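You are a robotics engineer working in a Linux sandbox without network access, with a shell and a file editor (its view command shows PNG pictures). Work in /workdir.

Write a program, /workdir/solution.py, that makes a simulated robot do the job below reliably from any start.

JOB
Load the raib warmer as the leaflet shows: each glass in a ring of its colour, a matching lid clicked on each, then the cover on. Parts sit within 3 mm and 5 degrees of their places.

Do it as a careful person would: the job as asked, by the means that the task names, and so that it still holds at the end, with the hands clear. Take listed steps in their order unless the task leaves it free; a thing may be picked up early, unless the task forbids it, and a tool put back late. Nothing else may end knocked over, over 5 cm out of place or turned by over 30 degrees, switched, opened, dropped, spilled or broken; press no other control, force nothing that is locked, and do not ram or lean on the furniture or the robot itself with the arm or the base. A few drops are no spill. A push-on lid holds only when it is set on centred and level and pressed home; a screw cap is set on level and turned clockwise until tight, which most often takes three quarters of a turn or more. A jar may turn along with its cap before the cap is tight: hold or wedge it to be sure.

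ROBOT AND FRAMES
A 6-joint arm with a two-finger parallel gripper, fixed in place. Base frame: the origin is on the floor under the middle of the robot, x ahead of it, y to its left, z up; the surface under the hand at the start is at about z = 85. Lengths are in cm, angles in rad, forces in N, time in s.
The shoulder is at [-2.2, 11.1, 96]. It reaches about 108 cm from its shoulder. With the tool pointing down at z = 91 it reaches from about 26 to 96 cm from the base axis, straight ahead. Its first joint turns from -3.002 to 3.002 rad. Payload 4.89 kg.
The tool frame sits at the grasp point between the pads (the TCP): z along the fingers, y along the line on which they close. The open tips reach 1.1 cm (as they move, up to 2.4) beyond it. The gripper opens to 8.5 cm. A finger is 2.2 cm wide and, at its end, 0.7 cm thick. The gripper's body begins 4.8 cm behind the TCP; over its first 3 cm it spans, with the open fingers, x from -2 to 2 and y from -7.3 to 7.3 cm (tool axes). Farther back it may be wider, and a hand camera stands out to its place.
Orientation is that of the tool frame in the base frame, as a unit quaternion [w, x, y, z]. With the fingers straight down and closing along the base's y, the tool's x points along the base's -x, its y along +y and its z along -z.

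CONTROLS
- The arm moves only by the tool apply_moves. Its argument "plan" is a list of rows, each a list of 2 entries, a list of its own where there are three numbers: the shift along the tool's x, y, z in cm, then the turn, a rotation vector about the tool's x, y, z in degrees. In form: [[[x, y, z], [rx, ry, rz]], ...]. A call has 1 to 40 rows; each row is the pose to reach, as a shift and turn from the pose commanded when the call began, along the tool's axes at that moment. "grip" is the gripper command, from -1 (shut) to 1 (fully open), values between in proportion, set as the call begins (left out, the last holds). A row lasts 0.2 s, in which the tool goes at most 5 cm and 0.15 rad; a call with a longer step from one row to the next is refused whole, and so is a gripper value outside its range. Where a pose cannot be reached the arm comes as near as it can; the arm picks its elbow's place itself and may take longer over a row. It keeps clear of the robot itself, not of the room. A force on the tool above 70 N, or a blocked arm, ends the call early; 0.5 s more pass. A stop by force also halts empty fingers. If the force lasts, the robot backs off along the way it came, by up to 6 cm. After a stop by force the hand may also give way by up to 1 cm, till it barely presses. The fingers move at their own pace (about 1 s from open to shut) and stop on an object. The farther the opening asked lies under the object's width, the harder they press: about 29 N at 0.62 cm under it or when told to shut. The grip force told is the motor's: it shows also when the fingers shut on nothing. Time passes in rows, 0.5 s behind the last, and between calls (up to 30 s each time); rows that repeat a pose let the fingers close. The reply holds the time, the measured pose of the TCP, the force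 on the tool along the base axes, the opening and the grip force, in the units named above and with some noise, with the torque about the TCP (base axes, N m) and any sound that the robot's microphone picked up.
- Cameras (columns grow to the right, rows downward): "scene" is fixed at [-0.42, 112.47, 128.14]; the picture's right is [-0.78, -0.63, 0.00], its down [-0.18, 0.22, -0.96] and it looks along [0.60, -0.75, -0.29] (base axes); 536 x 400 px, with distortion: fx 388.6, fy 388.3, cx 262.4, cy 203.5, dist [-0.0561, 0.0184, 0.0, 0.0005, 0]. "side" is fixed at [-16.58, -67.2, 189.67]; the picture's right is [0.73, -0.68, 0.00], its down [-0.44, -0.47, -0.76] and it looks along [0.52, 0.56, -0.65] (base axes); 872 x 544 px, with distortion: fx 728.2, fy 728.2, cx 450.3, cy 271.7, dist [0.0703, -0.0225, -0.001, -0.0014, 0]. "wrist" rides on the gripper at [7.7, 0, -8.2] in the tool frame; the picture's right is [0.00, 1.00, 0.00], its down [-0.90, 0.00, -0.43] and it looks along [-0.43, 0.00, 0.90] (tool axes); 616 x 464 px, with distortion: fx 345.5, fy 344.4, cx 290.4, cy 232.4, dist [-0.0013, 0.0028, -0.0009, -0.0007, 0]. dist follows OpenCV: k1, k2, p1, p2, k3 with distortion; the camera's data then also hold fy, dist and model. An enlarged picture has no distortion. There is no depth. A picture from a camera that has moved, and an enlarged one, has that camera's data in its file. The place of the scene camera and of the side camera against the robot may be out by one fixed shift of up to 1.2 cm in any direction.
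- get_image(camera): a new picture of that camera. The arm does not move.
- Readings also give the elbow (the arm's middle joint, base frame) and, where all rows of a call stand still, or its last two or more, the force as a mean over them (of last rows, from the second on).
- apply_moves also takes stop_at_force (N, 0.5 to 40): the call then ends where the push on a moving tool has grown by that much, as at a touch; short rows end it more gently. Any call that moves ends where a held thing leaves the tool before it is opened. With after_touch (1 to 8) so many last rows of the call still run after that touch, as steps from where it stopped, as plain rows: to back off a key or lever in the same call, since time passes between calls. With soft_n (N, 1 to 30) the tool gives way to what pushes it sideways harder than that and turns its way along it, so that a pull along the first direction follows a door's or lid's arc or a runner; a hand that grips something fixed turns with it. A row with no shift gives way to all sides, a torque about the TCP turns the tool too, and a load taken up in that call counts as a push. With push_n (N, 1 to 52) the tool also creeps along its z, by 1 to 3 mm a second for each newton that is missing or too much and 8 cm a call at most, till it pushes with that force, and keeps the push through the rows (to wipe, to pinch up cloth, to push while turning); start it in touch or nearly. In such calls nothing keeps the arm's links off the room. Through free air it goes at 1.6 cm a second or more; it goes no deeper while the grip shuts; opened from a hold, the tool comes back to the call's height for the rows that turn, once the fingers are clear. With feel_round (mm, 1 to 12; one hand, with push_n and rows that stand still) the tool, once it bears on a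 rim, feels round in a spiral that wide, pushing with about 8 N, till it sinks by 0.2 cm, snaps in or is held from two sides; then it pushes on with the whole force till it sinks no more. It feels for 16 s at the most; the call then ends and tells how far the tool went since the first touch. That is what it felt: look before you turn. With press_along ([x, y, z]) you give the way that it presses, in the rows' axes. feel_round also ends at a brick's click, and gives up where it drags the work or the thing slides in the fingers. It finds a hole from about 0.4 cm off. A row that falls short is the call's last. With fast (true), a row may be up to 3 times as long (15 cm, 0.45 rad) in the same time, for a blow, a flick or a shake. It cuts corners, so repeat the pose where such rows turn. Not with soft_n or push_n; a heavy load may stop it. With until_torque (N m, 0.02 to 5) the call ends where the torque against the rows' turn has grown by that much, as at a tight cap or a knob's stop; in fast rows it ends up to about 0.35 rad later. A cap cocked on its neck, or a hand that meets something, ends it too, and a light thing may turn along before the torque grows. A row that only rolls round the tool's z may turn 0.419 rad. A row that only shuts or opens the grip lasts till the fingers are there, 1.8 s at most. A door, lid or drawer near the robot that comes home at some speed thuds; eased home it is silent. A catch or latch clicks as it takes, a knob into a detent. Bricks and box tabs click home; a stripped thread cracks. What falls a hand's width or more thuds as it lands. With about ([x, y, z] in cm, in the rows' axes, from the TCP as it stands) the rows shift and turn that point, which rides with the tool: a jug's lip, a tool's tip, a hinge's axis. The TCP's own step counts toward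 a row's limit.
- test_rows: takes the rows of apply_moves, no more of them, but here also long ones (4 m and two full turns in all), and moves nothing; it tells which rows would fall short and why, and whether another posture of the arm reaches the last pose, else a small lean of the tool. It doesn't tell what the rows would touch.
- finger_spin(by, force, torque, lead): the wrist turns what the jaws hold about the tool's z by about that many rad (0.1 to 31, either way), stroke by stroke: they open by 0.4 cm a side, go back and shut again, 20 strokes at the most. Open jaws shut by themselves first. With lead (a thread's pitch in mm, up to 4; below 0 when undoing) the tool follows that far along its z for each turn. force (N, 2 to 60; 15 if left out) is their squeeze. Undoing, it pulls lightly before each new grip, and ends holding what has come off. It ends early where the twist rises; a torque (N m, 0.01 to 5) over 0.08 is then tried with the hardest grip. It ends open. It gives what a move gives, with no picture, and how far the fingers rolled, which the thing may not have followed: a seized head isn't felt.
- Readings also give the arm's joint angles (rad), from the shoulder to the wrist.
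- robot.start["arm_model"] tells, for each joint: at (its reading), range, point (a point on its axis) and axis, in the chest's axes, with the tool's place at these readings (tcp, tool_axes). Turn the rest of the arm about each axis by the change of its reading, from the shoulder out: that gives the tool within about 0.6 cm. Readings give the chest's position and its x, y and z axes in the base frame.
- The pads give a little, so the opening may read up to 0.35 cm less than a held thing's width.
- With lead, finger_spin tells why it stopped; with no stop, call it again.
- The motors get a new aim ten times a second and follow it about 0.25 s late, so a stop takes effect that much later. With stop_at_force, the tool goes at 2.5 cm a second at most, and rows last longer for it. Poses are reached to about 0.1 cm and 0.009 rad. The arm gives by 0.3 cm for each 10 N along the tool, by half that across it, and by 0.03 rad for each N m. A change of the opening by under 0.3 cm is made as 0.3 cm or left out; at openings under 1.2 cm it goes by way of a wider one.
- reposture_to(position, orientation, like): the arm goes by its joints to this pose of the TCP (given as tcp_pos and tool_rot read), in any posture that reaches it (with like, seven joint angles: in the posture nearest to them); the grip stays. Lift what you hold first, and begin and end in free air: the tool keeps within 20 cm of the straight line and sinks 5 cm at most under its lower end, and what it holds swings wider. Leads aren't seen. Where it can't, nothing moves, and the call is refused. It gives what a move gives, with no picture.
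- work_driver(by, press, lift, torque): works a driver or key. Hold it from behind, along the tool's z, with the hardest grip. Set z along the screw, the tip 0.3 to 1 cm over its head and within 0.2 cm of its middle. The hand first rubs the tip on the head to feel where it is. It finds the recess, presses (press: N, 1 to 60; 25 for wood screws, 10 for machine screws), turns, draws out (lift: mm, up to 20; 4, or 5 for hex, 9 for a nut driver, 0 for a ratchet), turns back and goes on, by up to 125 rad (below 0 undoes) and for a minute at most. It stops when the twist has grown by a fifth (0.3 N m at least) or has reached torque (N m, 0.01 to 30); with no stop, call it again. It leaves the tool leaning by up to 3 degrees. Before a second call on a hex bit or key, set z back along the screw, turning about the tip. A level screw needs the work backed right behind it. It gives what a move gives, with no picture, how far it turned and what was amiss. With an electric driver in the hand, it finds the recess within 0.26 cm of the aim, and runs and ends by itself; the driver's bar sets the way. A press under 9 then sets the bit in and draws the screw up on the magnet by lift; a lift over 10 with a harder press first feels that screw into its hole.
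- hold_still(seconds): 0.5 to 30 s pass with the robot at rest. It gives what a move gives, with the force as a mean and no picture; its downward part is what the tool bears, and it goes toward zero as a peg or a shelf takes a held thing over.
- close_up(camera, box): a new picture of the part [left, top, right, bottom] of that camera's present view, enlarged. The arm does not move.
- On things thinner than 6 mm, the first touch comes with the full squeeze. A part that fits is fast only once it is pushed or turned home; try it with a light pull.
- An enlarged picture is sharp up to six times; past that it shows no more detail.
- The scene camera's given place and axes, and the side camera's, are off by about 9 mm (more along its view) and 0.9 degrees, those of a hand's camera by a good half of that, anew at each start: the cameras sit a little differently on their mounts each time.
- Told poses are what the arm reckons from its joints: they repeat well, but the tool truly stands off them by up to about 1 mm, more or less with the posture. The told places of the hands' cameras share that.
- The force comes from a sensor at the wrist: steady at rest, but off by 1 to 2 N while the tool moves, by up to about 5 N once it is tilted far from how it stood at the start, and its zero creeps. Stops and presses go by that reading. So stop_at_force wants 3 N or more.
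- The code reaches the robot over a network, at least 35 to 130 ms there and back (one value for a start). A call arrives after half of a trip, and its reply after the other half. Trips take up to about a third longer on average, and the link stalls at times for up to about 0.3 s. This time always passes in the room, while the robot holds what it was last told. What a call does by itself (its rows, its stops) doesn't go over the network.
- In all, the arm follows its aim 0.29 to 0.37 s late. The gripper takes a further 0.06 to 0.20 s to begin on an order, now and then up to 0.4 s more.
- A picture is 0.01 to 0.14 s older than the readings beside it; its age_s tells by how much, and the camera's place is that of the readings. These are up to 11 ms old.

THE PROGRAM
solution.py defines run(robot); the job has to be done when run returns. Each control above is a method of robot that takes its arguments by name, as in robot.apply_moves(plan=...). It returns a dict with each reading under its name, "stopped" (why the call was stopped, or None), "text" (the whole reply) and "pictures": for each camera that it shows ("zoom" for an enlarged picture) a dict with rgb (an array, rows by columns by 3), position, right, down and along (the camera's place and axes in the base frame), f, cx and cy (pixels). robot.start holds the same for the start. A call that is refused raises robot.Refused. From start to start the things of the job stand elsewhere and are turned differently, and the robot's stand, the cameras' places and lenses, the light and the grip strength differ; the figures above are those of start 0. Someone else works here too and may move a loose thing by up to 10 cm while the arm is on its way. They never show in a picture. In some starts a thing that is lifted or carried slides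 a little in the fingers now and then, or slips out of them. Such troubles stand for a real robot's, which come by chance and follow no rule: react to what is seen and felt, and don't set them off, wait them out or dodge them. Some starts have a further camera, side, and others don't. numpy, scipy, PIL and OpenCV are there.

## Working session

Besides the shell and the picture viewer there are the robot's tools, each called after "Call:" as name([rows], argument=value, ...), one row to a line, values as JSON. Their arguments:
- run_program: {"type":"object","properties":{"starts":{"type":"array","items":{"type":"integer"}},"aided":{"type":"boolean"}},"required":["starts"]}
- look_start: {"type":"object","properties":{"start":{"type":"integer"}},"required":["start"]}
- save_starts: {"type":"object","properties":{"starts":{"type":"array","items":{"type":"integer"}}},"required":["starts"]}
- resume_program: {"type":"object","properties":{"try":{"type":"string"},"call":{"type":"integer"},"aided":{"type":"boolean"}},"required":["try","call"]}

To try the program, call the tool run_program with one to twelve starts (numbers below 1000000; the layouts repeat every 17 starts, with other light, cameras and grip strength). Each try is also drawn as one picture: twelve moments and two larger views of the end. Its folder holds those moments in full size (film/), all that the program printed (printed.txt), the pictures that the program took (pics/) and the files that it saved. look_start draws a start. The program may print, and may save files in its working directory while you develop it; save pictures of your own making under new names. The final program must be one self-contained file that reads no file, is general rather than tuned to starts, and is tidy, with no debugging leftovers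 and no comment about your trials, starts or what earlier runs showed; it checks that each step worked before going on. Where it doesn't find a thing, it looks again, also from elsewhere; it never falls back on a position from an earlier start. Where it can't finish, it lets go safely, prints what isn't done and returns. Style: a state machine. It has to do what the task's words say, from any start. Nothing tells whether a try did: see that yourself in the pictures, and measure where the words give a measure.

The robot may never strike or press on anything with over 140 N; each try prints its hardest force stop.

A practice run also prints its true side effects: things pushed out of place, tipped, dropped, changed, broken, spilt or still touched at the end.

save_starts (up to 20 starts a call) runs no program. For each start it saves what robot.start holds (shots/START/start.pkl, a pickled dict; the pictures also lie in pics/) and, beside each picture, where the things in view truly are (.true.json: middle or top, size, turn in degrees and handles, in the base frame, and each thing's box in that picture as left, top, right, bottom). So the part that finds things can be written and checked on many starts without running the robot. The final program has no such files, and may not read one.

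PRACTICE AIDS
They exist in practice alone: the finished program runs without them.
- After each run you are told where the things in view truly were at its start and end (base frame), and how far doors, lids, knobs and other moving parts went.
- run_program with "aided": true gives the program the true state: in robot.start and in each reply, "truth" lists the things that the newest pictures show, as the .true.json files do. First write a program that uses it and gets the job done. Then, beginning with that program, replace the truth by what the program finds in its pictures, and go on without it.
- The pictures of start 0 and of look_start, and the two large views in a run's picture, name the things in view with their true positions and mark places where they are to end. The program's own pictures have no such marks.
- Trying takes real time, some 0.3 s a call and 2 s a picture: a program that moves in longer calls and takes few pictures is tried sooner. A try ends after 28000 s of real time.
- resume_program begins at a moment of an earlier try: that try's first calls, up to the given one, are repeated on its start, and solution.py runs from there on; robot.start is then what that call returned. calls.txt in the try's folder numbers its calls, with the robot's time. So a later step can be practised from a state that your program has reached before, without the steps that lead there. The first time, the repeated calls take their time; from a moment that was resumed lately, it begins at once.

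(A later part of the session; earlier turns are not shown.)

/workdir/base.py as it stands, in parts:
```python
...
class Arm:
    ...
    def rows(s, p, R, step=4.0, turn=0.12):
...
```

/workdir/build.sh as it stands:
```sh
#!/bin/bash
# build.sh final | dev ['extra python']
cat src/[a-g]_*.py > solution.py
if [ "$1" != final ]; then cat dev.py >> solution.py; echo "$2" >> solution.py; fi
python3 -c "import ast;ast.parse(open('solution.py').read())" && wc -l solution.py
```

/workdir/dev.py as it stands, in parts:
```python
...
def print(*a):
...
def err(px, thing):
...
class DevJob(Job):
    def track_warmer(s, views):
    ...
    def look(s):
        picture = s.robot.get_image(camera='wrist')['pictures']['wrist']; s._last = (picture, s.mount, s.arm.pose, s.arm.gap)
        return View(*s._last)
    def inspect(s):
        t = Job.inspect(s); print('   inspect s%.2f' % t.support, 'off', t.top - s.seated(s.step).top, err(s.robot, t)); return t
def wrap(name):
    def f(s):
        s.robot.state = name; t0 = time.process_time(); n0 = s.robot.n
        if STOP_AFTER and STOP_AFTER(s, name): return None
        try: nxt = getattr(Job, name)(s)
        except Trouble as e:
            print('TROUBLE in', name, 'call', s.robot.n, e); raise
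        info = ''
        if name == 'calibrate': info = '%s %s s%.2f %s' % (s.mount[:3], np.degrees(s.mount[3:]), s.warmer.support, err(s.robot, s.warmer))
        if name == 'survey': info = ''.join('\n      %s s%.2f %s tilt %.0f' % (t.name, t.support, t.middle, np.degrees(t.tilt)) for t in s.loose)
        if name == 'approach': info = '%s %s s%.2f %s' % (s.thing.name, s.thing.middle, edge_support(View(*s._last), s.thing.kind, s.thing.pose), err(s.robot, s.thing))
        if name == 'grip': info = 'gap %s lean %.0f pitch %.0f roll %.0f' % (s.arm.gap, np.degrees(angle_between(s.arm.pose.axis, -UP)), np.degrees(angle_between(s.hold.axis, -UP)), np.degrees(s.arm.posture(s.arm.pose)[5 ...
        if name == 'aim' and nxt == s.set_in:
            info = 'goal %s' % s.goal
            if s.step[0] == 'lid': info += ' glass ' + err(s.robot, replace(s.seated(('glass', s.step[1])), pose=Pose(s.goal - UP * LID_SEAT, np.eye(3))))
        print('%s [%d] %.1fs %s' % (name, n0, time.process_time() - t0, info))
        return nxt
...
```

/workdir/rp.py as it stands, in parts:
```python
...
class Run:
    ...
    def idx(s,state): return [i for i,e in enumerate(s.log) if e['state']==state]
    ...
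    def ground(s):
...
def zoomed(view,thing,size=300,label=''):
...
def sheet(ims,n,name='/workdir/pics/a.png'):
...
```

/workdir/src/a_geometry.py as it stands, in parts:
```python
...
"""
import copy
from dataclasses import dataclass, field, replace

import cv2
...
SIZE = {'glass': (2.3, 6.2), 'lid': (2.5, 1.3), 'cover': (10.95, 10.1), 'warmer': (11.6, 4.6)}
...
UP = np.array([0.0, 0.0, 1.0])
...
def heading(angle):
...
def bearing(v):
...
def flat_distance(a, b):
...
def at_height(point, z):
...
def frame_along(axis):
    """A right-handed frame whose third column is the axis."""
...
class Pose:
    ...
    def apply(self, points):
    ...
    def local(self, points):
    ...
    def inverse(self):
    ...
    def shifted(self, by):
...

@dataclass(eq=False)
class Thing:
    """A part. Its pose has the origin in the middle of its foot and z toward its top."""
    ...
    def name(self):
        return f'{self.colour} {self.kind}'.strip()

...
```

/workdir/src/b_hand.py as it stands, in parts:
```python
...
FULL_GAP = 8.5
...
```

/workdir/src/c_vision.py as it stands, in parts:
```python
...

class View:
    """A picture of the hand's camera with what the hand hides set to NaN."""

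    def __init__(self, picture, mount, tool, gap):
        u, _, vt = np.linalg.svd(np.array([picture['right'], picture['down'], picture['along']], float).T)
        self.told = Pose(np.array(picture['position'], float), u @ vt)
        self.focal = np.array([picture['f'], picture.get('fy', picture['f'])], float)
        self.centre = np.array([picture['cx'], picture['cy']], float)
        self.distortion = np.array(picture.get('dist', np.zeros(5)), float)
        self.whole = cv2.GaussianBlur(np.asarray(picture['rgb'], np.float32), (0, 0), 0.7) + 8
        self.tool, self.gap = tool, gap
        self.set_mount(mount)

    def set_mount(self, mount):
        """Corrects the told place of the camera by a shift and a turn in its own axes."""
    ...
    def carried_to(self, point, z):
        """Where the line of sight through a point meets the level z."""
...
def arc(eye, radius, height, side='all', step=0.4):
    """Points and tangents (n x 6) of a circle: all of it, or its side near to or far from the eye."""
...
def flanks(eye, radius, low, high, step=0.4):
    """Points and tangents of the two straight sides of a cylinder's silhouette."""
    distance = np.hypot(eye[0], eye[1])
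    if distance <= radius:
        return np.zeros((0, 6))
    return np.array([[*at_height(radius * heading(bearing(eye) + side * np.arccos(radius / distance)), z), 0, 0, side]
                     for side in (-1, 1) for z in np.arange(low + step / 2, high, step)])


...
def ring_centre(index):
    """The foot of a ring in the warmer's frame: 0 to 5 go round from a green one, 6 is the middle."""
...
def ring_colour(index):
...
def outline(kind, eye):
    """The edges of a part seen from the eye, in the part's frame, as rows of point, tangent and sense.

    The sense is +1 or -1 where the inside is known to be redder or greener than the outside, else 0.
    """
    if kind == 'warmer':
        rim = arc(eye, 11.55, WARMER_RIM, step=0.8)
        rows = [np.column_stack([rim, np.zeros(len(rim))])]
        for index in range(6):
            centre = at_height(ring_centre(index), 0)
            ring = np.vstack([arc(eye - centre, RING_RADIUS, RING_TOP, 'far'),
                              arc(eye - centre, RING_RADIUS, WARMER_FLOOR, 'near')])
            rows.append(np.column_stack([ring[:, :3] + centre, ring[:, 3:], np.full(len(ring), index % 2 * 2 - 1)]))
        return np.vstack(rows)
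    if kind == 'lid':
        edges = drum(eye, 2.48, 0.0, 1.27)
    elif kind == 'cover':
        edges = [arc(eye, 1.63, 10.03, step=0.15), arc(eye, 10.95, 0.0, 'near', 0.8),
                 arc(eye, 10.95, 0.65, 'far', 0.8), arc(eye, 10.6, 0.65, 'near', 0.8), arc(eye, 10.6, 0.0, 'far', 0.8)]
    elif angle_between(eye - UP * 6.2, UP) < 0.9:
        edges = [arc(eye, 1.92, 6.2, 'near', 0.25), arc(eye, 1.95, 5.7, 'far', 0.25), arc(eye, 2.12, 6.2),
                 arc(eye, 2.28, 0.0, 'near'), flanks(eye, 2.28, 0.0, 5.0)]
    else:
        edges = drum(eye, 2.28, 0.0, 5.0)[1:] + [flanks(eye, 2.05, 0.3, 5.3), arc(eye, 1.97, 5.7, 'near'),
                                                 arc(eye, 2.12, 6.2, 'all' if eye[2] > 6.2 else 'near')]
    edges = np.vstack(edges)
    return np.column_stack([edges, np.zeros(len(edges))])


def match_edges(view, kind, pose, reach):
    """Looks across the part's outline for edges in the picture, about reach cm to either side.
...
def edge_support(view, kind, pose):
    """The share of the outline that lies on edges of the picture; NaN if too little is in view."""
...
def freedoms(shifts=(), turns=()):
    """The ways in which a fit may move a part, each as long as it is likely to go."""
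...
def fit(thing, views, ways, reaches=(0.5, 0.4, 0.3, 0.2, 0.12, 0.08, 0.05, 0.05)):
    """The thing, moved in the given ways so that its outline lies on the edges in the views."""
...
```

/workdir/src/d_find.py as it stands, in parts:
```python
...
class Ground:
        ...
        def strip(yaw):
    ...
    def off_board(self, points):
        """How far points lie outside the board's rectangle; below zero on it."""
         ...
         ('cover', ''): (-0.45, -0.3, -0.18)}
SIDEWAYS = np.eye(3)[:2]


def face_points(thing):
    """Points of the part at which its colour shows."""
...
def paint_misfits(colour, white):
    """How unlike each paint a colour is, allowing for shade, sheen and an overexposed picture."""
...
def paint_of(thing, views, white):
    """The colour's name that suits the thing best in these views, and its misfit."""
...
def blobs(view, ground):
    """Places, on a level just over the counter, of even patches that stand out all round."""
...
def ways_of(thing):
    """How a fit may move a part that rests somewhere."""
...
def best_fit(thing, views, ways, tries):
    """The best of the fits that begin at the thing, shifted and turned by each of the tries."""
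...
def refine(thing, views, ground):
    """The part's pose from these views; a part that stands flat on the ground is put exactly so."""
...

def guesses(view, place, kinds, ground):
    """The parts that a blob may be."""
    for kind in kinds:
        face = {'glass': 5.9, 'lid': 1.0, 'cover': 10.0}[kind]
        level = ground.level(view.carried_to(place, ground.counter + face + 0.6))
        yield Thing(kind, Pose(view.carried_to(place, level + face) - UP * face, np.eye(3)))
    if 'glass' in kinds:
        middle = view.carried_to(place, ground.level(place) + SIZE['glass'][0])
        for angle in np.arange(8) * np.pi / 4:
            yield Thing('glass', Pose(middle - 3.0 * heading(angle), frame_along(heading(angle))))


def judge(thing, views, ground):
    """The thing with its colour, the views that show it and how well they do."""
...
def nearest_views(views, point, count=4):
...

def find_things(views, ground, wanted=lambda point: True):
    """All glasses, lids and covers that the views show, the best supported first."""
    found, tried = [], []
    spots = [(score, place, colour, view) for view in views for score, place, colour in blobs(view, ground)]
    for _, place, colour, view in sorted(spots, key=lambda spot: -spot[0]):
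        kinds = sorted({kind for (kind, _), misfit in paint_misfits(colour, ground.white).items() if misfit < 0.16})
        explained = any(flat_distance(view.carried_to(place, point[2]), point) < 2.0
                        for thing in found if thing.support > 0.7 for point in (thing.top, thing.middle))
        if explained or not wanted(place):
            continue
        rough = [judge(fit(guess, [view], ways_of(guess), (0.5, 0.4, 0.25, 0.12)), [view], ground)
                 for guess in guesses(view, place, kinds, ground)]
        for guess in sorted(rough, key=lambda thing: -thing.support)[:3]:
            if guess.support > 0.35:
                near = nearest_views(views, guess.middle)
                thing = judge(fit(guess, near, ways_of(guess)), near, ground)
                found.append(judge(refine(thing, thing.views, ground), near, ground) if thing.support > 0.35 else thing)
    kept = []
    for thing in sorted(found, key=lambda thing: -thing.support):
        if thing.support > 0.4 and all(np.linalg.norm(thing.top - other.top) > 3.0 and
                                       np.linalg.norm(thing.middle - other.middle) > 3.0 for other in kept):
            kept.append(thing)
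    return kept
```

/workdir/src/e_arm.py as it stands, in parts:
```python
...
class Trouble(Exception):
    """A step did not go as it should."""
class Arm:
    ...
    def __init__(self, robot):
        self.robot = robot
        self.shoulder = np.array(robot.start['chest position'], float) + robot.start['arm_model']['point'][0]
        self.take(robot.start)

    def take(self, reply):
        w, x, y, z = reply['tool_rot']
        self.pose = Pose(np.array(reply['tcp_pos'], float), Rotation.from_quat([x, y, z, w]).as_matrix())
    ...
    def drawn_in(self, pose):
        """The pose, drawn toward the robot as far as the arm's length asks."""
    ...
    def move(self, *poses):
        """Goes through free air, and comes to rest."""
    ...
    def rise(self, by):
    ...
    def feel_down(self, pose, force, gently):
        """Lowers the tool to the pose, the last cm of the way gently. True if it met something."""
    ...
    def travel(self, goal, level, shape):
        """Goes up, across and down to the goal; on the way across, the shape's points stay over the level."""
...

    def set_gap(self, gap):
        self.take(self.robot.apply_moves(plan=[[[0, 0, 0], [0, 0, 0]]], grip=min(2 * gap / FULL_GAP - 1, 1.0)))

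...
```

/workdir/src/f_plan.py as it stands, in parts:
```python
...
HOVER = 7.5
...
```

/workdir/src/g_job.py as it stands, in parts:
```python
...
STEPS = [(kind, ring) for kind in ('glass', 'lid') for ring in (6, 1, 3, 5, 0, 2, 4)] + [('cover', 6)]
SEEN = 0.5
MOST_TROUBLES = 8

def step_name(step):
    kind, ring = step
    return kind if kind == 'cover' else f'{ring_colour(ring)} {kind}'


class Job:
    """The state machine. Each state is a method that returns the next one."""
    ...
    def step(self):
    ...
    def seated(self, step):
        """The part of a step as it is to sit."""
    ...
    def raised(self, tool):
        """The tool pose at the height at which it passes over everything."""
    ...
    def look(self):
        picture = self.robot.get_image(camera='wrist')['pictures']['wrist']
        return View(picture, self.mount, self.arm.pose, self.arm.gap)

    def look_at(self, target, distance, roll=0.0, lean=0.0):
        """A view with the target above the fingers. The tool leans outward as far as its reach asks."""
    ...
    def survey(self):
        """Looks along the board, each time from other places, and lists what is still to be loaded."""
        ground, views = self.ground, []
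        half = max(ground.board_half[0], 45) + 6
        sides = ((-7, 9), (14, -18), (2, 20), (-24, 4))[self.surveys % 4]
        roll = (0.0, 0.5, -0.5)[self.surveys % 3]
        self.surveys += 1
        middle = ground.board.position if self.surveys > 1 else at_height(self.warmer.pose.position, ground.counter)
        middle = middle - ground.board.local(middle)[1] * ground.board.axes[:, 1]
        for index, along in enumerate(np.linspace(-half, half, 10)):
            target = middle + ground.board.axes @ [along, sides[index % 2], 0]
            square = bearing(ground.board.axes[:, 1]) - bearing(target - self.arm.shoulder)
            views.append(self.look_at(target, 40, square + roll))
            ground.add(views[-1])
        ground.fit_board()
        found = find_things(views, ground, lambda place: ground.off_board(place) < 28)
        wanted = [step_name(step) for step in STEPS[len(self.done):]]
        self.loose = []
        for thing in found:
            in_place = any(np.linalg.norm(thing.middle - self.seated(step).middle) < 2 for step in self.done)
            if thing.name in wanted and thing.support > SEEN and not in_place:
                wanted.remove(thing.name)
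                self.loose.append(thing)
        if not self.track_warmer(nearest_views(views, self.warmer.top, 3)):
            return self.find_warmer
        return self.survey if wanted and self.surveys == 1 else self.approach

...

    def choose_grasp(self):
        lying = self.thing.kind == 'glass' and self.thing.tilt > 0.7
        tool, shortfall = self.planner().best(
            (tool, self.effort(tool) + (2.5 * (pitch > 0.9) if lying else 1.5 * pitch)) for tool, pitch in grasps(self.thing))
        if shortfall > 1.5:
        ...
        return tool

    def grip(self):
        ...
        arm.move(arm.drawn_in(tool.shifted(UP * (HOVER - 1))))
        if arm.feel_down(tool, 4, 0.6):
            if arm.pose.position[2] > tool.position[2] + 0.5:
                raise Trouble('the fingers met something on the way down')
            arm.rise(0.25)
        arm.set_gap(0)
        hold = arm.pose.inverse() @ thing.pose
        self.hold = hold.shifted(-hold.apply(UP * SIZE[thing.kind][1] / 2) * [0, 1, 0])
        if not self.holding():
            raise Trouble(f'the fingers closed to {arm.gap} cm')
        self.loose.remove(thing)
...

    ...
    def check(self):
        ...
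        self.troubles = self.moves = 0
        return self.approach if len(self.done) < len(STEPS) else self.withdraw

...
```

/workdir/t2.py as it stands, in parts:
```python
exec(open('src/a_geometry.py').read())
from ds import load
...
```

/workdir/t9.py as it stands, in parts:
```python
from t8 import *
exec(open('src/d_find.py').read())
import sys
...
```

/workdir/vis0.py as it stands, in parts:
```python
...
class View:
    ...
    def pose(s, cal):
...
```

```bash
cd /workdir && python3 - <<'E'
import re
def sub(f,a,b):
    s=open(f).read(); assert s.count(a)==1,(f,a,s.count(a)); open(f,'w').write(s.replace(a,b))
f='src/c_vision.py'
sub(f,'''class View:
    """A picture of the hand's camera with what the hand hides set to NaN."""

    def __init__(self, picture, mount, tool, gap):
        u, _, vt = np.linalg.svd(np.array([picture['right'], picture['down'], picture['along']], float).T)
        self.told = Pose(np.array(picture['position'], float), u @ vt)
''','''def told_pose(picture):
    u, _, vt = np.linalg.svd(np.array([picture['right'], picture['down'], picture['along']], float).T)
    return Pose(np.array(picture['position'], float), u @ vt)


class View:
    """A picture of the hand's camera with what the hand hides set to NaN."""

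    def __init__(self, picture, mount, tool, gap):
        self.told = told_pose(picture)
''')
sub(f,'''        edges = [arc(eye, 1.92, 6.2, 'near', 0.25), arc(eye, 1.95, 5.7, 'far', 0.25), arc(eye, 2.12, 6.2),
''','''        edges = [arc(eye, 2.05, 6.2, 'near', 0.25), arc(eye, 1.95, 5.7, 'far', 0.25), arc(eye, 2.12, 6.2, 'far'),
''')
f='src/e_arm.py'
sub(f,'''        self.take(robot.start)

''','''        self.take(robot.start)
        self.tool_from_camera = told_pose(robot.start['pictures']['wrist']).inverse() @ self.pose

''')
sub(f,'''    def set_gap(self, gap):''','''    def picture(self):
        """A picture of the hand's camera, whose place also tells where the tool has settled."""
        picture = self.robot.get_image(camera='wrist')['pictures']['wrist']
        self.pose = told_pose(picture) @ self.tool_from_camera
        return picture

    def set_gap(self, gap):''')
f='src/d_find.py'
sub(f,'''def guesses(view, place, kinds, ground):
    """The parts that a blob may be."""
    for kind in kinds:
        face = {'glass': 5.9, 'lid': 1.0, 'cover': 10.0}[kind]
        level = ground.level(view.carried_to(place, ground.counter + face + 0.6))
        yield Thing(kind, Pose(view.carried_to(place, level + face) - UP * face, np.eye(3)))
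    if 'glass' in kinds:
        middle = view.carried_to(place, ground.level(place) + SIZE['glass'][0])
        for angle in np.arange(8) * np.pi / 4:
            yield Thing('glass', Pose(middle - 3.0 * heading(angle), frame_along(heading(angle))))
''','''def standing_guess(view, place, kind, ground):
    face = {'glass': 5.9, 'lid': 1.0, 'cover': 10.0}[kind]
    level = ground.level(view.carried_to(place, ground.counter + face + 0.6))
    return Thing(kind, Pose(view.carried_to(place, level + face) - UP * face, np.eye(3)))


def lying_guesses(view, place, ground):
    middle = view.carried_to(place, ground.level(place) + SIZE['glass'][0])
    return [Thing('glass', Pose(middle - 3.0 * heading(angle), frame_along(heading(angle))))
            for angle in np.arange(8) * np.pi / 4]
''')
sub(f,'''def find_things(views''','''def try_guesses(guesses, view, views, ground):
    """What becomes of the guesses that suit one view best, when they are fitted to the other views too."""
    rough = [judge(fit(guess, [view], ways_of(guess), (0.5, 0.4, 0.25, 0.12)), [view], ground) for guess in guesses]
    found = []
    for guess in sorted(rough, key=lambda thing: -thing.support)[:3]:
        if guess.support > 0.35 and not any(thing.support > SURE for thing in found):
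            near = nearest_views(views, guess.middle)
            thing = judge(fit(guess, near, ways_of(guess)), near, ground)
            if thing.support > 0.4:
                found.append(judge(refine(thing, thing.views[:3], ground), near, ground))
    return found


def find_things(views''')
s=open(f).read(); a=s.index("    found, tried = [], []"); b=s.index("    kept = []")
s=s[:a]+'''    found = []
    spots = [(score, place, colour, view) for view in views for score, place, colour in blobs(view, ground)]
    for lying in (False, True):
        for _, place, colour, view in sorted(spots, key=lambda spot: -spot[0]):
            explained = any(flat_distance(view.carried_to(place, point[2]), point) < 2.4 for thing in found
                            if thing.support > SURE for point in (thing.top, thing.middle, thing.pose.position))
            if explained or not wanted(place):
                continue
            kinds = sorted({key[0] for key, misfit in paint_misfits(colour, ground.white).items() if misfit < 0.16})
            if not lying:
                found += try_guesses([standing_guess(view, place, kind, ground) for kind in kinds], view, views, ground)
            elif 'glass' in kinds:
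                found += try_guesses(lying_guesses(view, place, ground), view, views, ground)
'''+s[b:]
s=s.replace("SIDEWAYS = np.eye(3)[:2]\n","SIDEWAYS = np.eye(3)[:2]\n# Shares of an outline on edges at which a part counts as seen, and as seen beyond doubt.\nSEEN, SURE = 0.5, 0.7\n")
open(f,'w').write(s)
f='src/g_job.py'
sub(f,"SEEN = 0.5\n","")
sub(f,'''        picture = self.robot.get_image(camera='wrist')['pictures']['wrist']
        return View(picture, self.mount, self.arm.pose, self.arm.gap)
''','''        picture = self.arm.picture()
        return View(picture, self.mount, self.arm.pose, self.arm.gap)
''')
s=open(f).read(); a=s.index("        found = find_things(views, ground, lambda"); b=s.index("    def choose_grasp")
s=s[:a]+'''        missing = self.take_stock(views, lambda place: ground.off_board(place) < 28)
        if not self.track_warmer(nearest_views(views, self.warmer.top, 3)):
            return self.find_warmer
        return self.survey if missing and self.surveys == 1 else self.choose

    def take_stock(self, views, covered):
        """Lists anew the loose parts at the places that the views cover. Gives the names still missing."""
        self.loose = [thing for thing in self.loose if not covered(thing.middle)]
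        missing = [step_name(step) for step in STEPS[len(self.done):]]
        found = find_things(views, self.ground, covered)
        known, self.loose = self.loose, []
        for thing in found + known:
            taken = [other.middle for other in [*self.loose, *map(self.seated, self.done)]]
            empty_rings = [self.warmer.pose.apply(ring_centre(ring)) for ring in range(7) if thing.kind == 'lid']
            if thing.name in missing and thing.support > SEEN and all(
                    np.linalg.norm(thing.middle - place) > 2 for place in taken + empty_rings):
                missing.remove(thing.name)
                self.loose.append(thing)
        return missing

    def relocate(self):
        """Looks for the part round the place where it was."""
        place = at_height(self.thing.middle, self.ground.counter)
        self.arm.set_gap(FULL_GAP)
        views = [self.look_at(place, 34, roll) for roll in (-0.7, 0.7)]
        self.take_stock(views, lambda point: flat_distance(point, place) < 15)
        self.moves += 1
        if self.moves > 5:
            raise Trouble('it is not where it was seen')
        return self.choose

    def choose(self):
        """Picks a part for the step."""
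        choices = [thing for thing in self.loose if thing.name == step_name(self.step)]
        if not choices:
            raise Trouble('it was not found')
        self.thing = min(choices, key=lambda thing: thing.tilt - thing.support)
        return self.approach if self.thing.tilt == 0 else self.study

    def study(self):
        """Looks from near by at a part that is tilted or lies on its side."""
        thing = self.thing
        views = [self.look_at(thing.middle, 19, roll) for roll in (-1.3, 0.0, 1.3)]
        flipped = Pose(thing.top, thing.pose.axes * [1, -1, -1])
        starts = [thing] + ([replace(thing, pose=flipped)] if thing.kind == 'glass' else [])
        seen = max((refine(start, views, self.ground) for start in starts), key=lambda fitted: fitted.support)
        if not seen.support > SEEN:
            return self.relocate
        thing.pose = seen.pose
        return self.approach

    def still_there(self):
        """Corrects the part's place by a new picture. False if the part does not show there."""
        view = self.look()
        seen = best_fit(self.thing, [view], freedoms([*SIDEWAYS * 0.5, UP * 0.02]), freedoms(SIDEWAYS * 0.3))
        if seen.support > SEEN and paint_of(seen, [view], self.ground.white)[0] == seen.colour:
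            self.thing.pose = seen.pose
        return self.thing.pose is seen.pose

    def approach(self):
        """Brings the hand over the part, and makes sure of its place."""
        self.travel(self.choose_grasp().shifted(UP * HOVER))
        return self.grip if self.still_there() else self.relocate

'''+s[b:]
open(f,'w').write(s)
sub(f,'''        if arm.feel_down(tool, 4, 0.6):
            if arm.pose.position[2] > tool.position[2] + 0.5:
                raise Trouble('the fingers met something on the way down')
            arm.rise(0.25)
        arm.set_gap(0)
''','''        if arm.feel_down(tool, 4, 0.6):
            arm.rise(0.25)
        aimed_at = thing.middle
        if (arm.pose.position[2] > tool.position[2] + 0.7 or not self.still_there()
                or flat_distance(thing.middle, aimed_at) > 0.5):
            arm.move(arm.drawn_in(self.raised(arm.pose)))
            return self.relocate
        arm.set_gap(0)
''')
sub(f,"return self.approach if len(self.done) < len(STEPS) else self.withdraw","return self.choose if len(self.done) < len(STEPS) else self.withdraw")
f='dev.py'
sub(f,"picture = s.robot.get_image(camera='wrist')['pictures']['wrist']; s._last","picture = s.arm.picture(); s.robot.log[-1]['tool'] = (s.arm.pose.position, s.arm.pose.axes); s._last")
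sub(f,"    def inspect(s):","""    def still_there(s):
        p = s.thing.middle; ok = Job.still_there(s)
        print('   there', ok, 's%.2f' % edge_support(View(*s._last), s.thing.kind, s.thing.pose), 'moved', s.thing.middle - p, err(s.robot, s.thing)); return ok
    def inspect(s):""")
sub(f,"if name == 'survey':","if name in ('survey', 'relocate'):")
sub(f,"if name == 'approach': info = '%s %s s%.2f %s' % (s.thing.name, s.thing.middle, edge_support(View(*s._last), s.thing.kind, s.thing.pose), err(s.robot, s.thing))","if name in ('approach', 'study'): info = '%s %s %s' % (s.thing.name, s.thing.middle, err(s.robot, s.thing))")
f='src/c_vision.py'
E
cat > t14.py <<'E'
from rp import *
r=Run('009'); g=r.ground()
V=[r.view(i) for i in r.idx('survey')[:10]]
t0=time.time(); F=find_things(V,g,lambda p:g.off_board(p)<28); print(time.time()-t0)
for t in F: print(t.name,'%.2f'%t.support,t.middle,'%.0f'%np.degrees(t.tilt))
E
python3 t14.py; python3 -m cProfile -s tottime t14.py | grep -A14 tottime
```

```text
44.56794595718384
green lid 0.97 [64.04 42.76 86.92] 0
pink lid 0.91 [ 71.19 -41.91  86.92] 0
pink lid 0.90 [76.26 46.08 86.92] 0
pink glass 0.86 [ 72.23 -17.99  89.37] 0
pink lid 0.85 [ 60.39 -26.58  86.92] 0
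pink glass 0.82 [ 62.34 -35.46  89.37] 0
green lid 0.82 [ 49.67 -27.03  85.72] 0
green glass 0.81 [ 80.21 -25.42  89.37] 0
white lid 0.79 [66.62 54.88 85.72] 0
white glass 0.78 [ 78.45 -43.64  89.37] 0
green glass 0.78 [ 69.32 -31.87  89.37] 0
green glass 0.76 [ 63.78 -42.36  89.37] 0
pink glass 0.76 [ 80.45 -33.02  89.37] 0
cover 0.72 [69.29 27.08 91.32] 0
green lid 0.67 [ 61.07 -15.91  86.92] 0
white lid 0.55 [69.24 -5.43 88.27] 5
white lid 0.50 [75.8   5.8  87.54] 13
white glass 0.50 [110.16 -61.97  88.09] 90
white lid 0.49 [84.73 64.68 86.2 ] 18
white lid 0.47 [69.2   1.29 87.69] 13
white lid 0.47 [69.34  7.69 87.66] 12
white lid 0.46 [75.75 -1.67 86.8 ] 11
white lid 0.46 [98.54 48.54 85.39] 11
white lid 0.45 [95.23 37.31 86.5 ] 7
white lid 0.44 [109.66  80.36  85.72] 0
pink lid 0.42 [63.96  4.92 86.87] 9
white lid 0.41 [100.04  40.73  86.06] 14
white glass 0.40 [63.22 -1.26 88.38] 90
   ncalls  tottime  percall  cumtime  percall filename:lineno(function)
    36917    6.990    0.000   40.870    0.001 c_vision.py:145(match_edges)
    64204    5.105    0.000   12.165    0.000 c_vision.py:92(flanks)
   154334    3.351    0.000    5.296    0.000 c_vision.py:82(arc)
   118779    3.340    0.000    3.340    0.000 {remap}
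   449793    2.812    0.000    2.812    0.000 {method 'reduce' of 'numpy.ufunc' objects}
  1376371    2.657    0.000    3.348    0.000 a_geometry.py:38(heading)
    82037    2.489    0.000    3.357    0.000 c_vision.py:49(project)
  4042895    2.273    0.000    2.434    0.000 {built-in method numpy.array}
   147668    2.124    0.000    5.720    0.000 c_vision.py:162(<genexpr>)
  1511234    2.057    0.000    2.057    0.000 a_geometry.py:42(bearing)
   274319    1.424    0.000    2.011    0.000 _shape_base_impl.py:628(column_stack)
     6786    1.398    0.000    2.516    0.000 d_find.py:102(paint_misfits)
    73854    1.158    0.000    2.280    0.000 _type_check_impl.py:373(nan_to_num)
    21213    1.102    0.000    1.518    0.000 _linalg.py:2442(lstsq)
```

```bash
cd /workdir && python3 - <<'E'
def sub(f,a,b):
    s=open(f).read(); assert s.count(a)==1,(f,a,s.count(a)); open(f,'w').write(s.replace(a,b))
f='src/d_find.py'
s=open(f).read(); a=s.index("def find_things")
s=s[:a]+'''def distinct(things):
    """The things, the best supported first, without those that take the room of a better one."""
    kept = []
    for thing in sorted(things, key=lambda thing: -thing.support):
        if all(np.linalg.norm(thing.top - other.top) > 3.0 and np.linalg.norm(thing.middle - other.middle) > 3.0
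               for other in kept):
            kept.append(thing)
    return kept


def find_things(views, ground, names, searched):
    """The parts that the views show at the searched places; the search ends when all names are found."""
    found = []
    spots = [(score, place, colour, view) for view in views for score, place, colour in blobs(view, ground)]
    for _, place, colour, view in sorted(spots, key=lambda spot: -spot[0]):
        sure = [thing for thing in found if thing.support > SURE]
        missing = Counter(names) - Counter(thing.name for thing in sure)
        if not searched(place) or any(flat_distance(view.carried_to(place, point[2]), point) < 2.4 for thing in sure
                                      for point in (thing.top, thing.middle, thing.pose.position)):
            continue
        paints = [paint for paint, misfit in paint_misfits(colour, ground.white).items() if misfit < 0.16]
        kinds = sorted({kind for kind, colour in paints if name_of(kind, colour) in missing})
        new = try_guesses([standing_guess(view, place, kind, ground) for kind in kinds], view, views, ground)
        if paints and any('glass' in name for name in missing) and not any(thing.support > SURE for thing in new):
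            new += try_guesses(lying_guesses(view, place, ground), view, views, ground)
        found = distinct(found + [thing for thing in new if thing.support > SEEN and searched(thing.middle)])
    return found
'''
open(f,'w').write(s)
sub('src/a_geometry.py',"import copy\n","import copy\nfrom collections import Counter\n")
sub('src/a_geometry.py',"return f'{self.colour} {self.kind}'.strip()","return name_of(self.kind, self.colour)")
sub('src/a_geometry.py','''@dataclass(eq=False)
class Thing''','''def name_of(kind, colour):
    return kind if kind == 'cover' else f'{colour} {kind}'


@dataclass(eq=False)
class Thing''')
sub('src/g_job.py',"return kind if kind == 'cover' else f'{ring_colour(ring)} {kind}'","return name_of(kind, ring_colour(ring))")
sub('src/c_vision.py','''    return np.array([[*at_height(radius * heading(bearing(eye) + side * np.arccos(radius / distance)), z), 0, 0, side]
                     for side in (-1, 1) for z in np.arange(low + step / 2, high, step)])''','''    rise = np.outer(np.arange(low + step / 2, high, step), [0, 0, 1, 0, 0, 0])
    return np.vstack([rise + [*radius * heading(bearing(eye) + side * np.arccos(radius / distance)), 0, 0, side]
                      for side in (-1, 1)])''')
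f='src/g_job.py'
s=open(f).read(); a=s.index("    def take_stock"); b=s.index("    def relocate")
s=s[:a]+'''    def take_stock(self, views, covered):
        """Lists anew the loose parts at the places that the views cover. Gives the names still missing."""
        filled = [self.seated(step).middle for step in self.done]
        filled += [self.warmer.pose.apply(ring_centre(ring) - UP * 0.5) for ring in range(7)]

        def searched(point):
            return covered(point) and all(np.linalg.norm(point - place) > 2.2 for place in filled)

        known = [thing for thing in self.loose if not covered(thing.middle)]
        missing = Counter(map(step_name, STEPS[len(self.done):]))
        found = find_things(views, self.ground, missing, searched)
        self.loose = []
        for thing in [thing for thing in found if thing.support > SURE] + known + found:
            if missing[thing.name] and thing not in self.loose:
                missing[thing.name] -= 1
                self.loose.append(thing)
        return +missing

'''+s[b:]
open(f,'w').write(s)
E
cat > t14.py <<'E'
from rp import *
r=Run('009'); g=r.ground()
V=[r.view(i) for i in r.idx('survey')[:10]]
t0=time.time(); F=find_things(V,g,[step_name(s) for s in STEPS],lambda p:g.off_board(p)<28); print(time.time()-t0)
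print([(t.name,round(t.support,2)) for t in F])
E
python3 t14.py; ./build.sh dev
```

```text
7.493586540222168
[('green lid', 0.97), ('pink lid', 0.91), ('pink lid', 0.9), ('pink glass', 0.86), ('pink lid', 0.85), ('pink glass', 0.82), ('green lid', 0.82), ('green glass', 0.81), ('white lid', 0.79), ('white glass', 0.78), ('green glass', 0.78), ('green glass', 0.76), ('pink glass', 0.76), ('cover', 0.72), ('green lid', 0.67)]
1417 solution.py
```

Call:
run_program(starts=[100], aided=true)

```text
start 100: the program ran to its end; ended at 306 s after 172 calls; force stops 0; side effects: none; picture: runs/010_start100/film.png
truly, at the start (base frame, cm): raib warmer middle [69.2, 1.5, 88.5], turned -90.0 degrees; white raib glass middle [78.3, -43.8, 89.3], turned -109.0 degrees; pink raib glass middle [72.2, -18.1, 89.3], turned 163.0 degrees; green raib glass middle [80.1, -25.6, 89.3], turned 81.0 degrees; pink raib glass middle [62.2, -35.6, 89.3], turned -169.0 degrees; green raib glass middle [69.2, -32.0, 89.3], turned -90.0 degrees; pink raib glass middle [80.4, -33.2, 89.3], turned -123.0 degrees; green raib glass middle [63.6, -42.5, 89.3], turned 3.0 degrees; warmer cover middle [69.2, 27.0, 91.2], turned -90.0 degrees; white lid middle [66.6, 54.9, 85.6], turned 86.0 degrees; pink lid middle [76.3, 46.0, 86.8], turned -164.0 degrees; green lid middle [64.0, 42.7, 86.8], turned -67.0 degrees; pink lid middle [60.3, -26.7, 86.8], turned 132.0 degrees; green lid middle [61.0, -16.0, 86.8], turned -90.0 degrees; pink lid middle [71.0, -42.1, 86.8], turned -91.0 degrees; green lid middle [49.6, -27.0, 85.6], turned -96.0 degrees
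truly, at the end (base frame, cm): raib warmer middle [69.2, 1.5, 88.5], turned -90.0 degrees; white raib glass middle [69.2, 1.6, 92.5], turned -109.0 degrees; pink raib glass middle [63.2, 5.0, 92.5], turned 164.0 degrees; green raib glass middle [80.1, -25.6, 89.3], turned 81.0 degrees; pink raib glass middle [43.8, 24.4, 88.1], turned -174.0 degrees; green raib glass middle [69.2, -32.0, 89.3], turned -90.0 degrees; pink raib glass middle [80.4, -33.2, 89.3], turned -123.0 degrees; green raib glass middle [63.6, -42.5, 89.3], turned 3.0 degrees; warmer cover middle [69.2, 27.0, 91.2], turned -90.0 degrees; white lid middle [66.6, 54.9, 85.6], turned 86.0 degrees; pink lid middle [76.3, 46.0, 86.8], turned -164.0 degrees; green lid middle [64.0, 42.7, 86.8], turned -67.0 degrees; pink lid middle [60.3, -26.7, 86.8], turned 132.0 degrees; green lid middle [61.0, -16.0, 86.8], turned -90.0 degrees; pink lid middle [71.0, -42.1, 86.8], turned -91.0 degrees; green lid middle [49.6, -27.0, 85.6], turned -96.0 degrees
  return _methods._mean(a, axis=axis, dtype=dtype,
  ret = um.true_divide(
END done 2 calls 172 clock 306.3 troubles 9
```

```bash
cd /workdir && grep -v '^      ' runs/010_start100/dev.txt | cut -c1-190
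```

```text
find_warmer [0] 0.1s 
calibrate [2] 0.8s [-0.32 -0.52 -0.13] [-0.35 -0.06  0.05] s0.81 no truth
   warmer True s0.77 moved [0.04 0.01 0.  ] no truth
survey [12] 6.8s 
   there True s0.75 moved [-0.1   0.07 -0.  ] err [0.04 0.22 0.07] tilt 0/0
approach [33] 0.2s white glass [ 78.34 -43.58  89.37] err [0.04 0.22 0.07] tilt 0/0
   ~ 38 [ 78.31 -43.6   91.49] F [-0.1, -0.7, 0.3] gap 5.9 []
   there True s0.68 moved [ 0.08 -0.05 -0.  ] err [0.12 0.17 0.07] tilt 0/0
grip [35] 0.2s gap 4.57 lean 1 pitch 1 roll 10
   hold s0.78 change [-0.12  0.03  0.16] 0.9 err [ 0.09  0.06 -0.14] tilt 1/0
   warmer True s0.80 moved [-0.05  0.01  0.  ] no truth
aim [41] 0.2s goal [69.26  1.62 89.48]
   ~ 45 [69.07  1.75 94.69] F [1.0, -1.2, -0.4] gap 4.57 ['stopped in row 17:']
set_in [43] 0.0s 
   inspect s0.76 off [-0.05  0.03 -0.24] err [ 0.01  0.04 -0.17] tilt 0/0
check [48] 0.1s 
   there True s0.90 moved [-0.08  0.06 -0.  ] err [0.02 0.21 0.07] tilt 0/0
approach [50] 0.1s pink glass [ 72.22 -17.89  89.37] err [0.02 0.21 0.07] tilt 0/0
   ~ 55 [ 72.25 -17.92  91.46] F [-0.1, -0.7, 0.0] gap 5.9 []
   there True s0.87 moved [ 0.07 -0.03 -0.01] err [0.09 0.18 0.07] tilt 0/0
grip [52] 0.1s gap 4.54 lean 0 pitch 0 roll 23
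   hold s0.92 change [-0.2   0.02  0.17] 0.7 err [ 0.18 -0.02 -0.16] tilt 1/0
   warmer True s0.85 moved [-0.    0.01  0.  ] no truth
aim [58] 0.1s goal [63.24  5.05 89.48]
   ~ 62 [63.01  5.2  95.74] F [-0.1, -0.8, -1.4] gap 4.54 ['stopped in row 10:']
TROUBLE in set_in call 62 it bears on the rim
pink glass: it bears on the rim
recover [62] 0.0s 
   hold s0.91 change [-0.02  0.01  0.02] 0.1 err [ 0.12  0.04 -0.19] tilt 0/1
   warmer True s0.84 moved [0.   0.03 0.  ] no truth
aim [63] 0.1s goal [63.25  5.08 89.48]
   ~ 67 [63.02  5.2  94.69] F [0.9, -1.6, 0.4] gap 4.54 ['stopped in row 17:']
set_in [65] 0.0s 
   inspect s0.87 off [-0.06  0.08 -0.1 ] err [-0.02  0.18 -0.02] tilt 0/0
check [70] 0.0s 
   there True s0.93 moved [-0.12  0.08 -0.  ] err [0.04 0.21 0.07] tilt 0/0
approach [72] 0.1s pink glass [ 62.24 -35.39  89.37] err [0.04 0.21 0.07] tilt 0/0
   ~ 77 [ 62.25 -35.37  91.49] F [0.1, -0.3, 0.5] gap 5.9 []
   there True s0.97 moved [ 0.04 -0.05 -0.01] err [0.08 0.16 0.07] tilt 0/0
grip [74] 0.1s gap 4.57 lean 0 pitch 0 roll 6
   hold s0.92 change [-0.53  0.04  0.37] 0.9 err [ 0.38 -0.18 -0.26] tilt 1/0
   warmer True s0.78 moved [-0.04 -0.04  0.  ] no truth
aim [80] 0.2s goal [69.27 -5.3  89.48]
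   ~ 84 [68.91 -5.03 95.9 ] F [0.2, -1.5, -0.4] gap 4.57 ['stopped in row 11:']
TROUBLE in set_in call 84 it bears on the rim
pink glass: it bears on the rim
recover [84] 0.0s 
   hold s0.93 change [-0.03  0.02  0.04] 0.1 err [ 0.37 -0.19 -0.39] tilt 0/1
   warmer True s0.80 moved [0.04 0.02 0.  ] no truth
aim [85] 0.2s goal [69.3  -5.29 89.48]
   ~ 89 [68.9  -4.98 95.95] F [0.8, -1.6, -0.2] gap 4.57 ['stopped in row 11:']
TROUBLE in set_in call 89 it bears on the rim
pink glass: it bears on the rim
recover [89] 0.0s 
   hold s0.92 change [ 0.01  0.01 -0.02] 0.0 err [ 0.35 -0.24 -0.4 ] tilt 0/1
   ~ 94 [43.65 24.41 90.37] F [-0.2, -0.4, 0.3] gap 4.57 ['stopped in row 11:']
park [90] 0.1s 
   there True s0.81 moved [-0.18  0.3   0.  ] err [ 0.08  0.02 -0.29] tilt 0/0
approach [97] 0.1s pink glass [43.88 24.32 87.81] err [ 0.08  0.02 -0.29] tilt 0/0
   ~ 102 [43.87 24.35 89.97] F [-0.2, -0.1, 0.8] gap 5.9 []
   there True s0.81 moved [ 0.14 -0.13  0.  ] err [ 0.21 -0.11 -0.28] tilt 0/0
grip [99] 0.1s gap 4.57 lean 1 pitch 0 roll 65
   hold s0.93 change [-0.15  0.03  0.07] 1.0 err [ 0.34 -0.22 -0.29] tilt 1/1
   warmer True s0.79 moved [-0.04  0.    0.  ] no truth
aim [105] 0.2s goal [69.26 -5.28 89.48]
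   ~ 109 [69.04 -5.19 95.96] F [0.5, -1.5, -0.1] gap 4.54 ['stopped in row 8: ']
TROUBLE in set_in call 109 it bears on the rim
pink glass: it bears on the rim
recover [109] 0.0s 
   hold s0.86 change [0.03 0.03 0.3 ] 0.0 err [ 0.36 -0.13 -0.36] tilt 0/1
   warmer True s0.79 moved [ 0.   -0.01  0.  ] no truth
aim [110] 0.1s goal [69.27 -5.29 89.48]
   ~ 114 [69.03 -5.15 95.97] F [-0.1, -1.2, 1.1] gap 4.54 ['stopped in row 11:']
TROUBLE in set_in call 114 it bears on the rim
pink glass: it bears on the rim
recover [114] 0.0s 
   hold s0.92 change [-0.02  0.01  0.01] 0.1 err [ 0.32 -0.15 -0.37] tilt 0/1
   ~ 119 [43.8  24.16 90.38] F [0.2, 0.2, 0.3] gap 4.54 ['stopped in row 12:']
park [115] 0.1s 
   there True s0.76 moved [-0.22  0.33  0.  ] err [ 0.14 -0.   -0.28] tilt 0/0
approach [122] 0.1s pink glass [43.84 24.3  87.82] err [ 0.14 -0.   -0.28] tilt 0/0
   ~ 127 [43.8  24.35 89.96] F [-0.9, -0.1, 0.7] gap 5.9 []
   there True s0.81 moved [ 0.21 -0.14  0.01] err [ 0.35 -0.14 -0.27] tilt 0/0
grip [124] 0.1s gap 4.54 lean 0 pitch 0 roll 66
   hold s0.95 change [-0.18  0.03  0.04] 0.6 err [ 0.32 -0.19 -0.38] tilt 1/0
   warmer True s0.78 moved [-0.02  0.02  0.  ] no truth
aim [130] 0.2s goal [69.24 -5.28 89.48]
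   ~ 134 [68.93 -4.96 95.74] F [-0.1, -0.6, 0.3] gap 4.54 ['stopped in row 8: ']
TROUBLE in set_in call 134 it bears on the rim
pink glass: it bears on the rim
recover [134] 0.0s 
   hold s0.96 change [-0.    0.02 -0.01] 0.1 err [ 0.38 -0.14 -0.33] tilt 0/1
   warmer True s0.79 moved [ 0.03 -0.02  0.  ] no truth
aim [135] 0.2s goal [69.28 -5.3  89.48]
   ~ 139 [68.9  -5.06 95.66] F [0.1, -1.3, -0.1] gap 4.54 ['stopped in row 10:']
TROUBLE in set_in call 139 it bears on the rim
pink glass: it bears on the rim
recover [139] 0.0s 
   hold s0.93 change [ 0.01  0.01 -0.01] 0.0 err [ 0.31 -0.19 -0.34] tilt 0/1
   ~ 144 [43.76 24.3  90.  ] F [-0.4, 0.5, 0.6] gap 4.54 ['stopped in row 11:']
park [140] 0.1s 
   there True s0.72 moved [-0.2   0.35  0.  ] err [ 0.09  0.04 -0.28] tilt 0/0
approach [147] 0.1s pink glass [43.89 24.34 87.82] err [ 0.09  0.04 -0.28] tilt 0/0
   ~ 152 [43.89 24.37 89.89] F [-1.0, -0.4, 0.6] gap 5.9 []
   there True s0.84 moved [ 0.15 -0.19  0.  ] err [ 0.24 -0.14 -0.28] tilt 0/0
grip [149] 0.1s gap 4.54 lean 0 pitch 0 roll 65
   hold s0.89 change [-0.12  0.04  0.05] 0.9 err [ 0.4  -0.16 -0.35] tilt 1/0
   warmer True s0.76 moved [-0.  0.  0.] no truth
aim [155] 0.2s goal [69.27 -5.29 89.48]
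   ~ 159 [69.02 -5.06 95.67] F [0.1, -0.9, -0.3] gap 4.54 ['stopped in row 10:']
TROUBLE in set_in call 159 it bears on the rim
pink glass: it bears on the rim
recover [159] 0.0s 
   hold s0.93 change [ 0.    0.02 -0.01] 0.0 err [ 0.39 -0.17 -0.33] tilt 0/1
   warmer True s0.77 moved [-0.    0.01  0.  ] no truth
aim [160] 0.2s goal [69.27 -5.29 89.48]
   ~ 164 [69.04 -5.18 95.54] F [0.5, -1.7, 0.0] gap 4.54 ['stopped in row 10:']
TROUBLE in set_in call 164 it bears on the rim
pink glass: it bears on the rim
   hold s0.94 change [ 0.02  0.01 -0.02] 0.0 err [ 0.36 -0.17 -0.27] tilt 0/1
   ~ 168 [43.85 24.31 89.96] F [-0.5, -0.2, 0.2] gap 4.54 ['stopped in row 11:']
park [164] 0.1s 
withdraw [171] 0.0s 
give_up [164] 0.1s 
Not done: the pink glass is not in its place.
Not done: the pink glass is not in its place.
Not done: the green glass is not in its place.
Not done: the green glass is not in its place.
Not done: the green glass is not in its place.
Not done: the white lid is not in its place.
Not done: the pink lid is not in its place.
Not done: the pink lid is not in its place.
Not done: the pink lid is not in its place.
Not done: the green lid is not in its place.
Not done: the green lid is not in its place.
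Not done: the green lid is not in its place.
Not done: the cover is not in its place.
END done 2 calls 172 clock 306.3
```

```bash
cd /workdir && cat > t12.py <<'E'
from rp import *
r=Run('010'); A=r.idx('aim'); ims=[]
for i in A[:3]:
    v=r.view(i); e=r.log[i]; t=r.thing(i); t.pose=v.tool@Pose(*e['hold']); ims.append(zoomed(v,t,560))
sheet(ims,3)
E
python3 t12.py
```

```text
(no output)
```

View /workdir/pics/a.png

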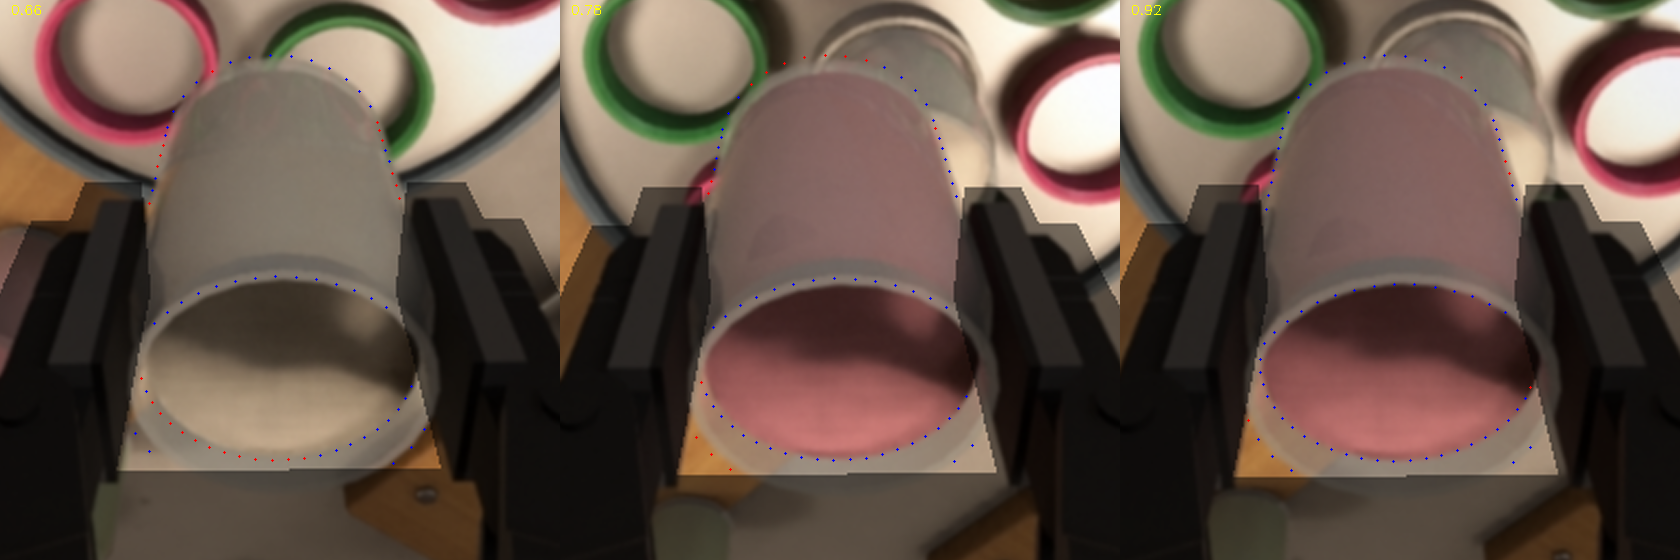

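```bash
cd /workdir && cat > t15.py <<'E'
from rp import *
import rp
r=Run(sys.argv[1]); 
# residual (cm, radial outward) of single arcs, with the pose from the truth (shifted by the frame's error)
def resid(v,t,rows):
    old=rp.outline; rp.outline=lambda k,e:np.column_stack([rows(e),np.zeros(len(rows(e)))])
    pts,g,o,st=match_edges(v,t.kind,t.pose,0.08); rp.outline=old
    loc=t.pose.local(pts); rad=np.c_[loc[:,:2],0*loc[:,0]]; rad/=np.linalg.norm(rad,axis=1,keepdims=True); rad=rad@t.pose.axes.T
    k=(g*rad).sum(1); ok=st>0.05
    return '%5.2f(%2d)'%(np.median((o/k)[ok]) if ok.any() else np.nan,ok.sum())
for i,e in enumerate(r.log):
    if e['state'] in('aim','grip','approach') and e['thing'][0]=='glass' and (e['state']!='aim' or r.log[i-1]['state']=='grip') and i<28:
        v=r.view(i); t=r.thing(i)
        if e['state']=='aim': t.pose=v.tool@Pose(*e['hold'])
        else: t.pose=fit(t,[v],freedoms(SIDEWAYS),(0.2,0.1,.05,.05)).pose
        print(e['state'].ljust(8),t.colour.ljust(5),*[resid(v,t,f) for f in (lambda e:arc(e,1.92,6.2,'near',.2),lambda e:arc(e,1.95,5.7,'far',.2),lambda e:arc(e,2.12,6.2,'far'),lambda e:arc(e,2.28,0,'near'),lambda e:flanks(e,2.28,0,5),lambda e:flanks(e,2.05,0.3,5))])
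E
sed -i "s/arc(eye, 2.05, 6.2, 'near', 0.25)/arc(eye, np.interp(eye[2], [14, 28], [1.92, 2.05]), 6.2, 'near', 0.25)/" src/c_vision.py; python3 t15.py 010
```

```text
approach white  0.04(23) -0.07(36) -0.06(10) -0.01(15) -0.00(24) -0.00(13)
grip     white -0.00(26) -0.04(36) -0.05( 6) -0.05(15) -0.02(23)  0.06(20)
aim      white  0.06(19) -0.11(28) -0.01( 5) -0.02(15) -0.02(13)  0.06(13)
approach pink   0.02(26) -0.03(36) -0.04(20) -0.04(15)  0.01(24)  0.04(12)
grip     pink  -0.01(26) -0.03(36) -0.05(18) -0.06(15) -0.01(24)  0.09(24)
aim      pink   0.01(19) -0.03(28) -0.09( 5) -0.06(15) -0.03(13)  0.07(13)
approach pink   0.03(26) -0.05(35) -0.06(20) -0.02(15)  0.01(24) -0.07( 9)
grip     pink  -0.01(26) -0.02(36) -0.05(18) -0.00(15) -0.00(24)  0.05(22)
aim      pink  -0.01(20) -0.03(28) -0.10( 3) -0.03(14) -0.04(14)  0.05(16)
```

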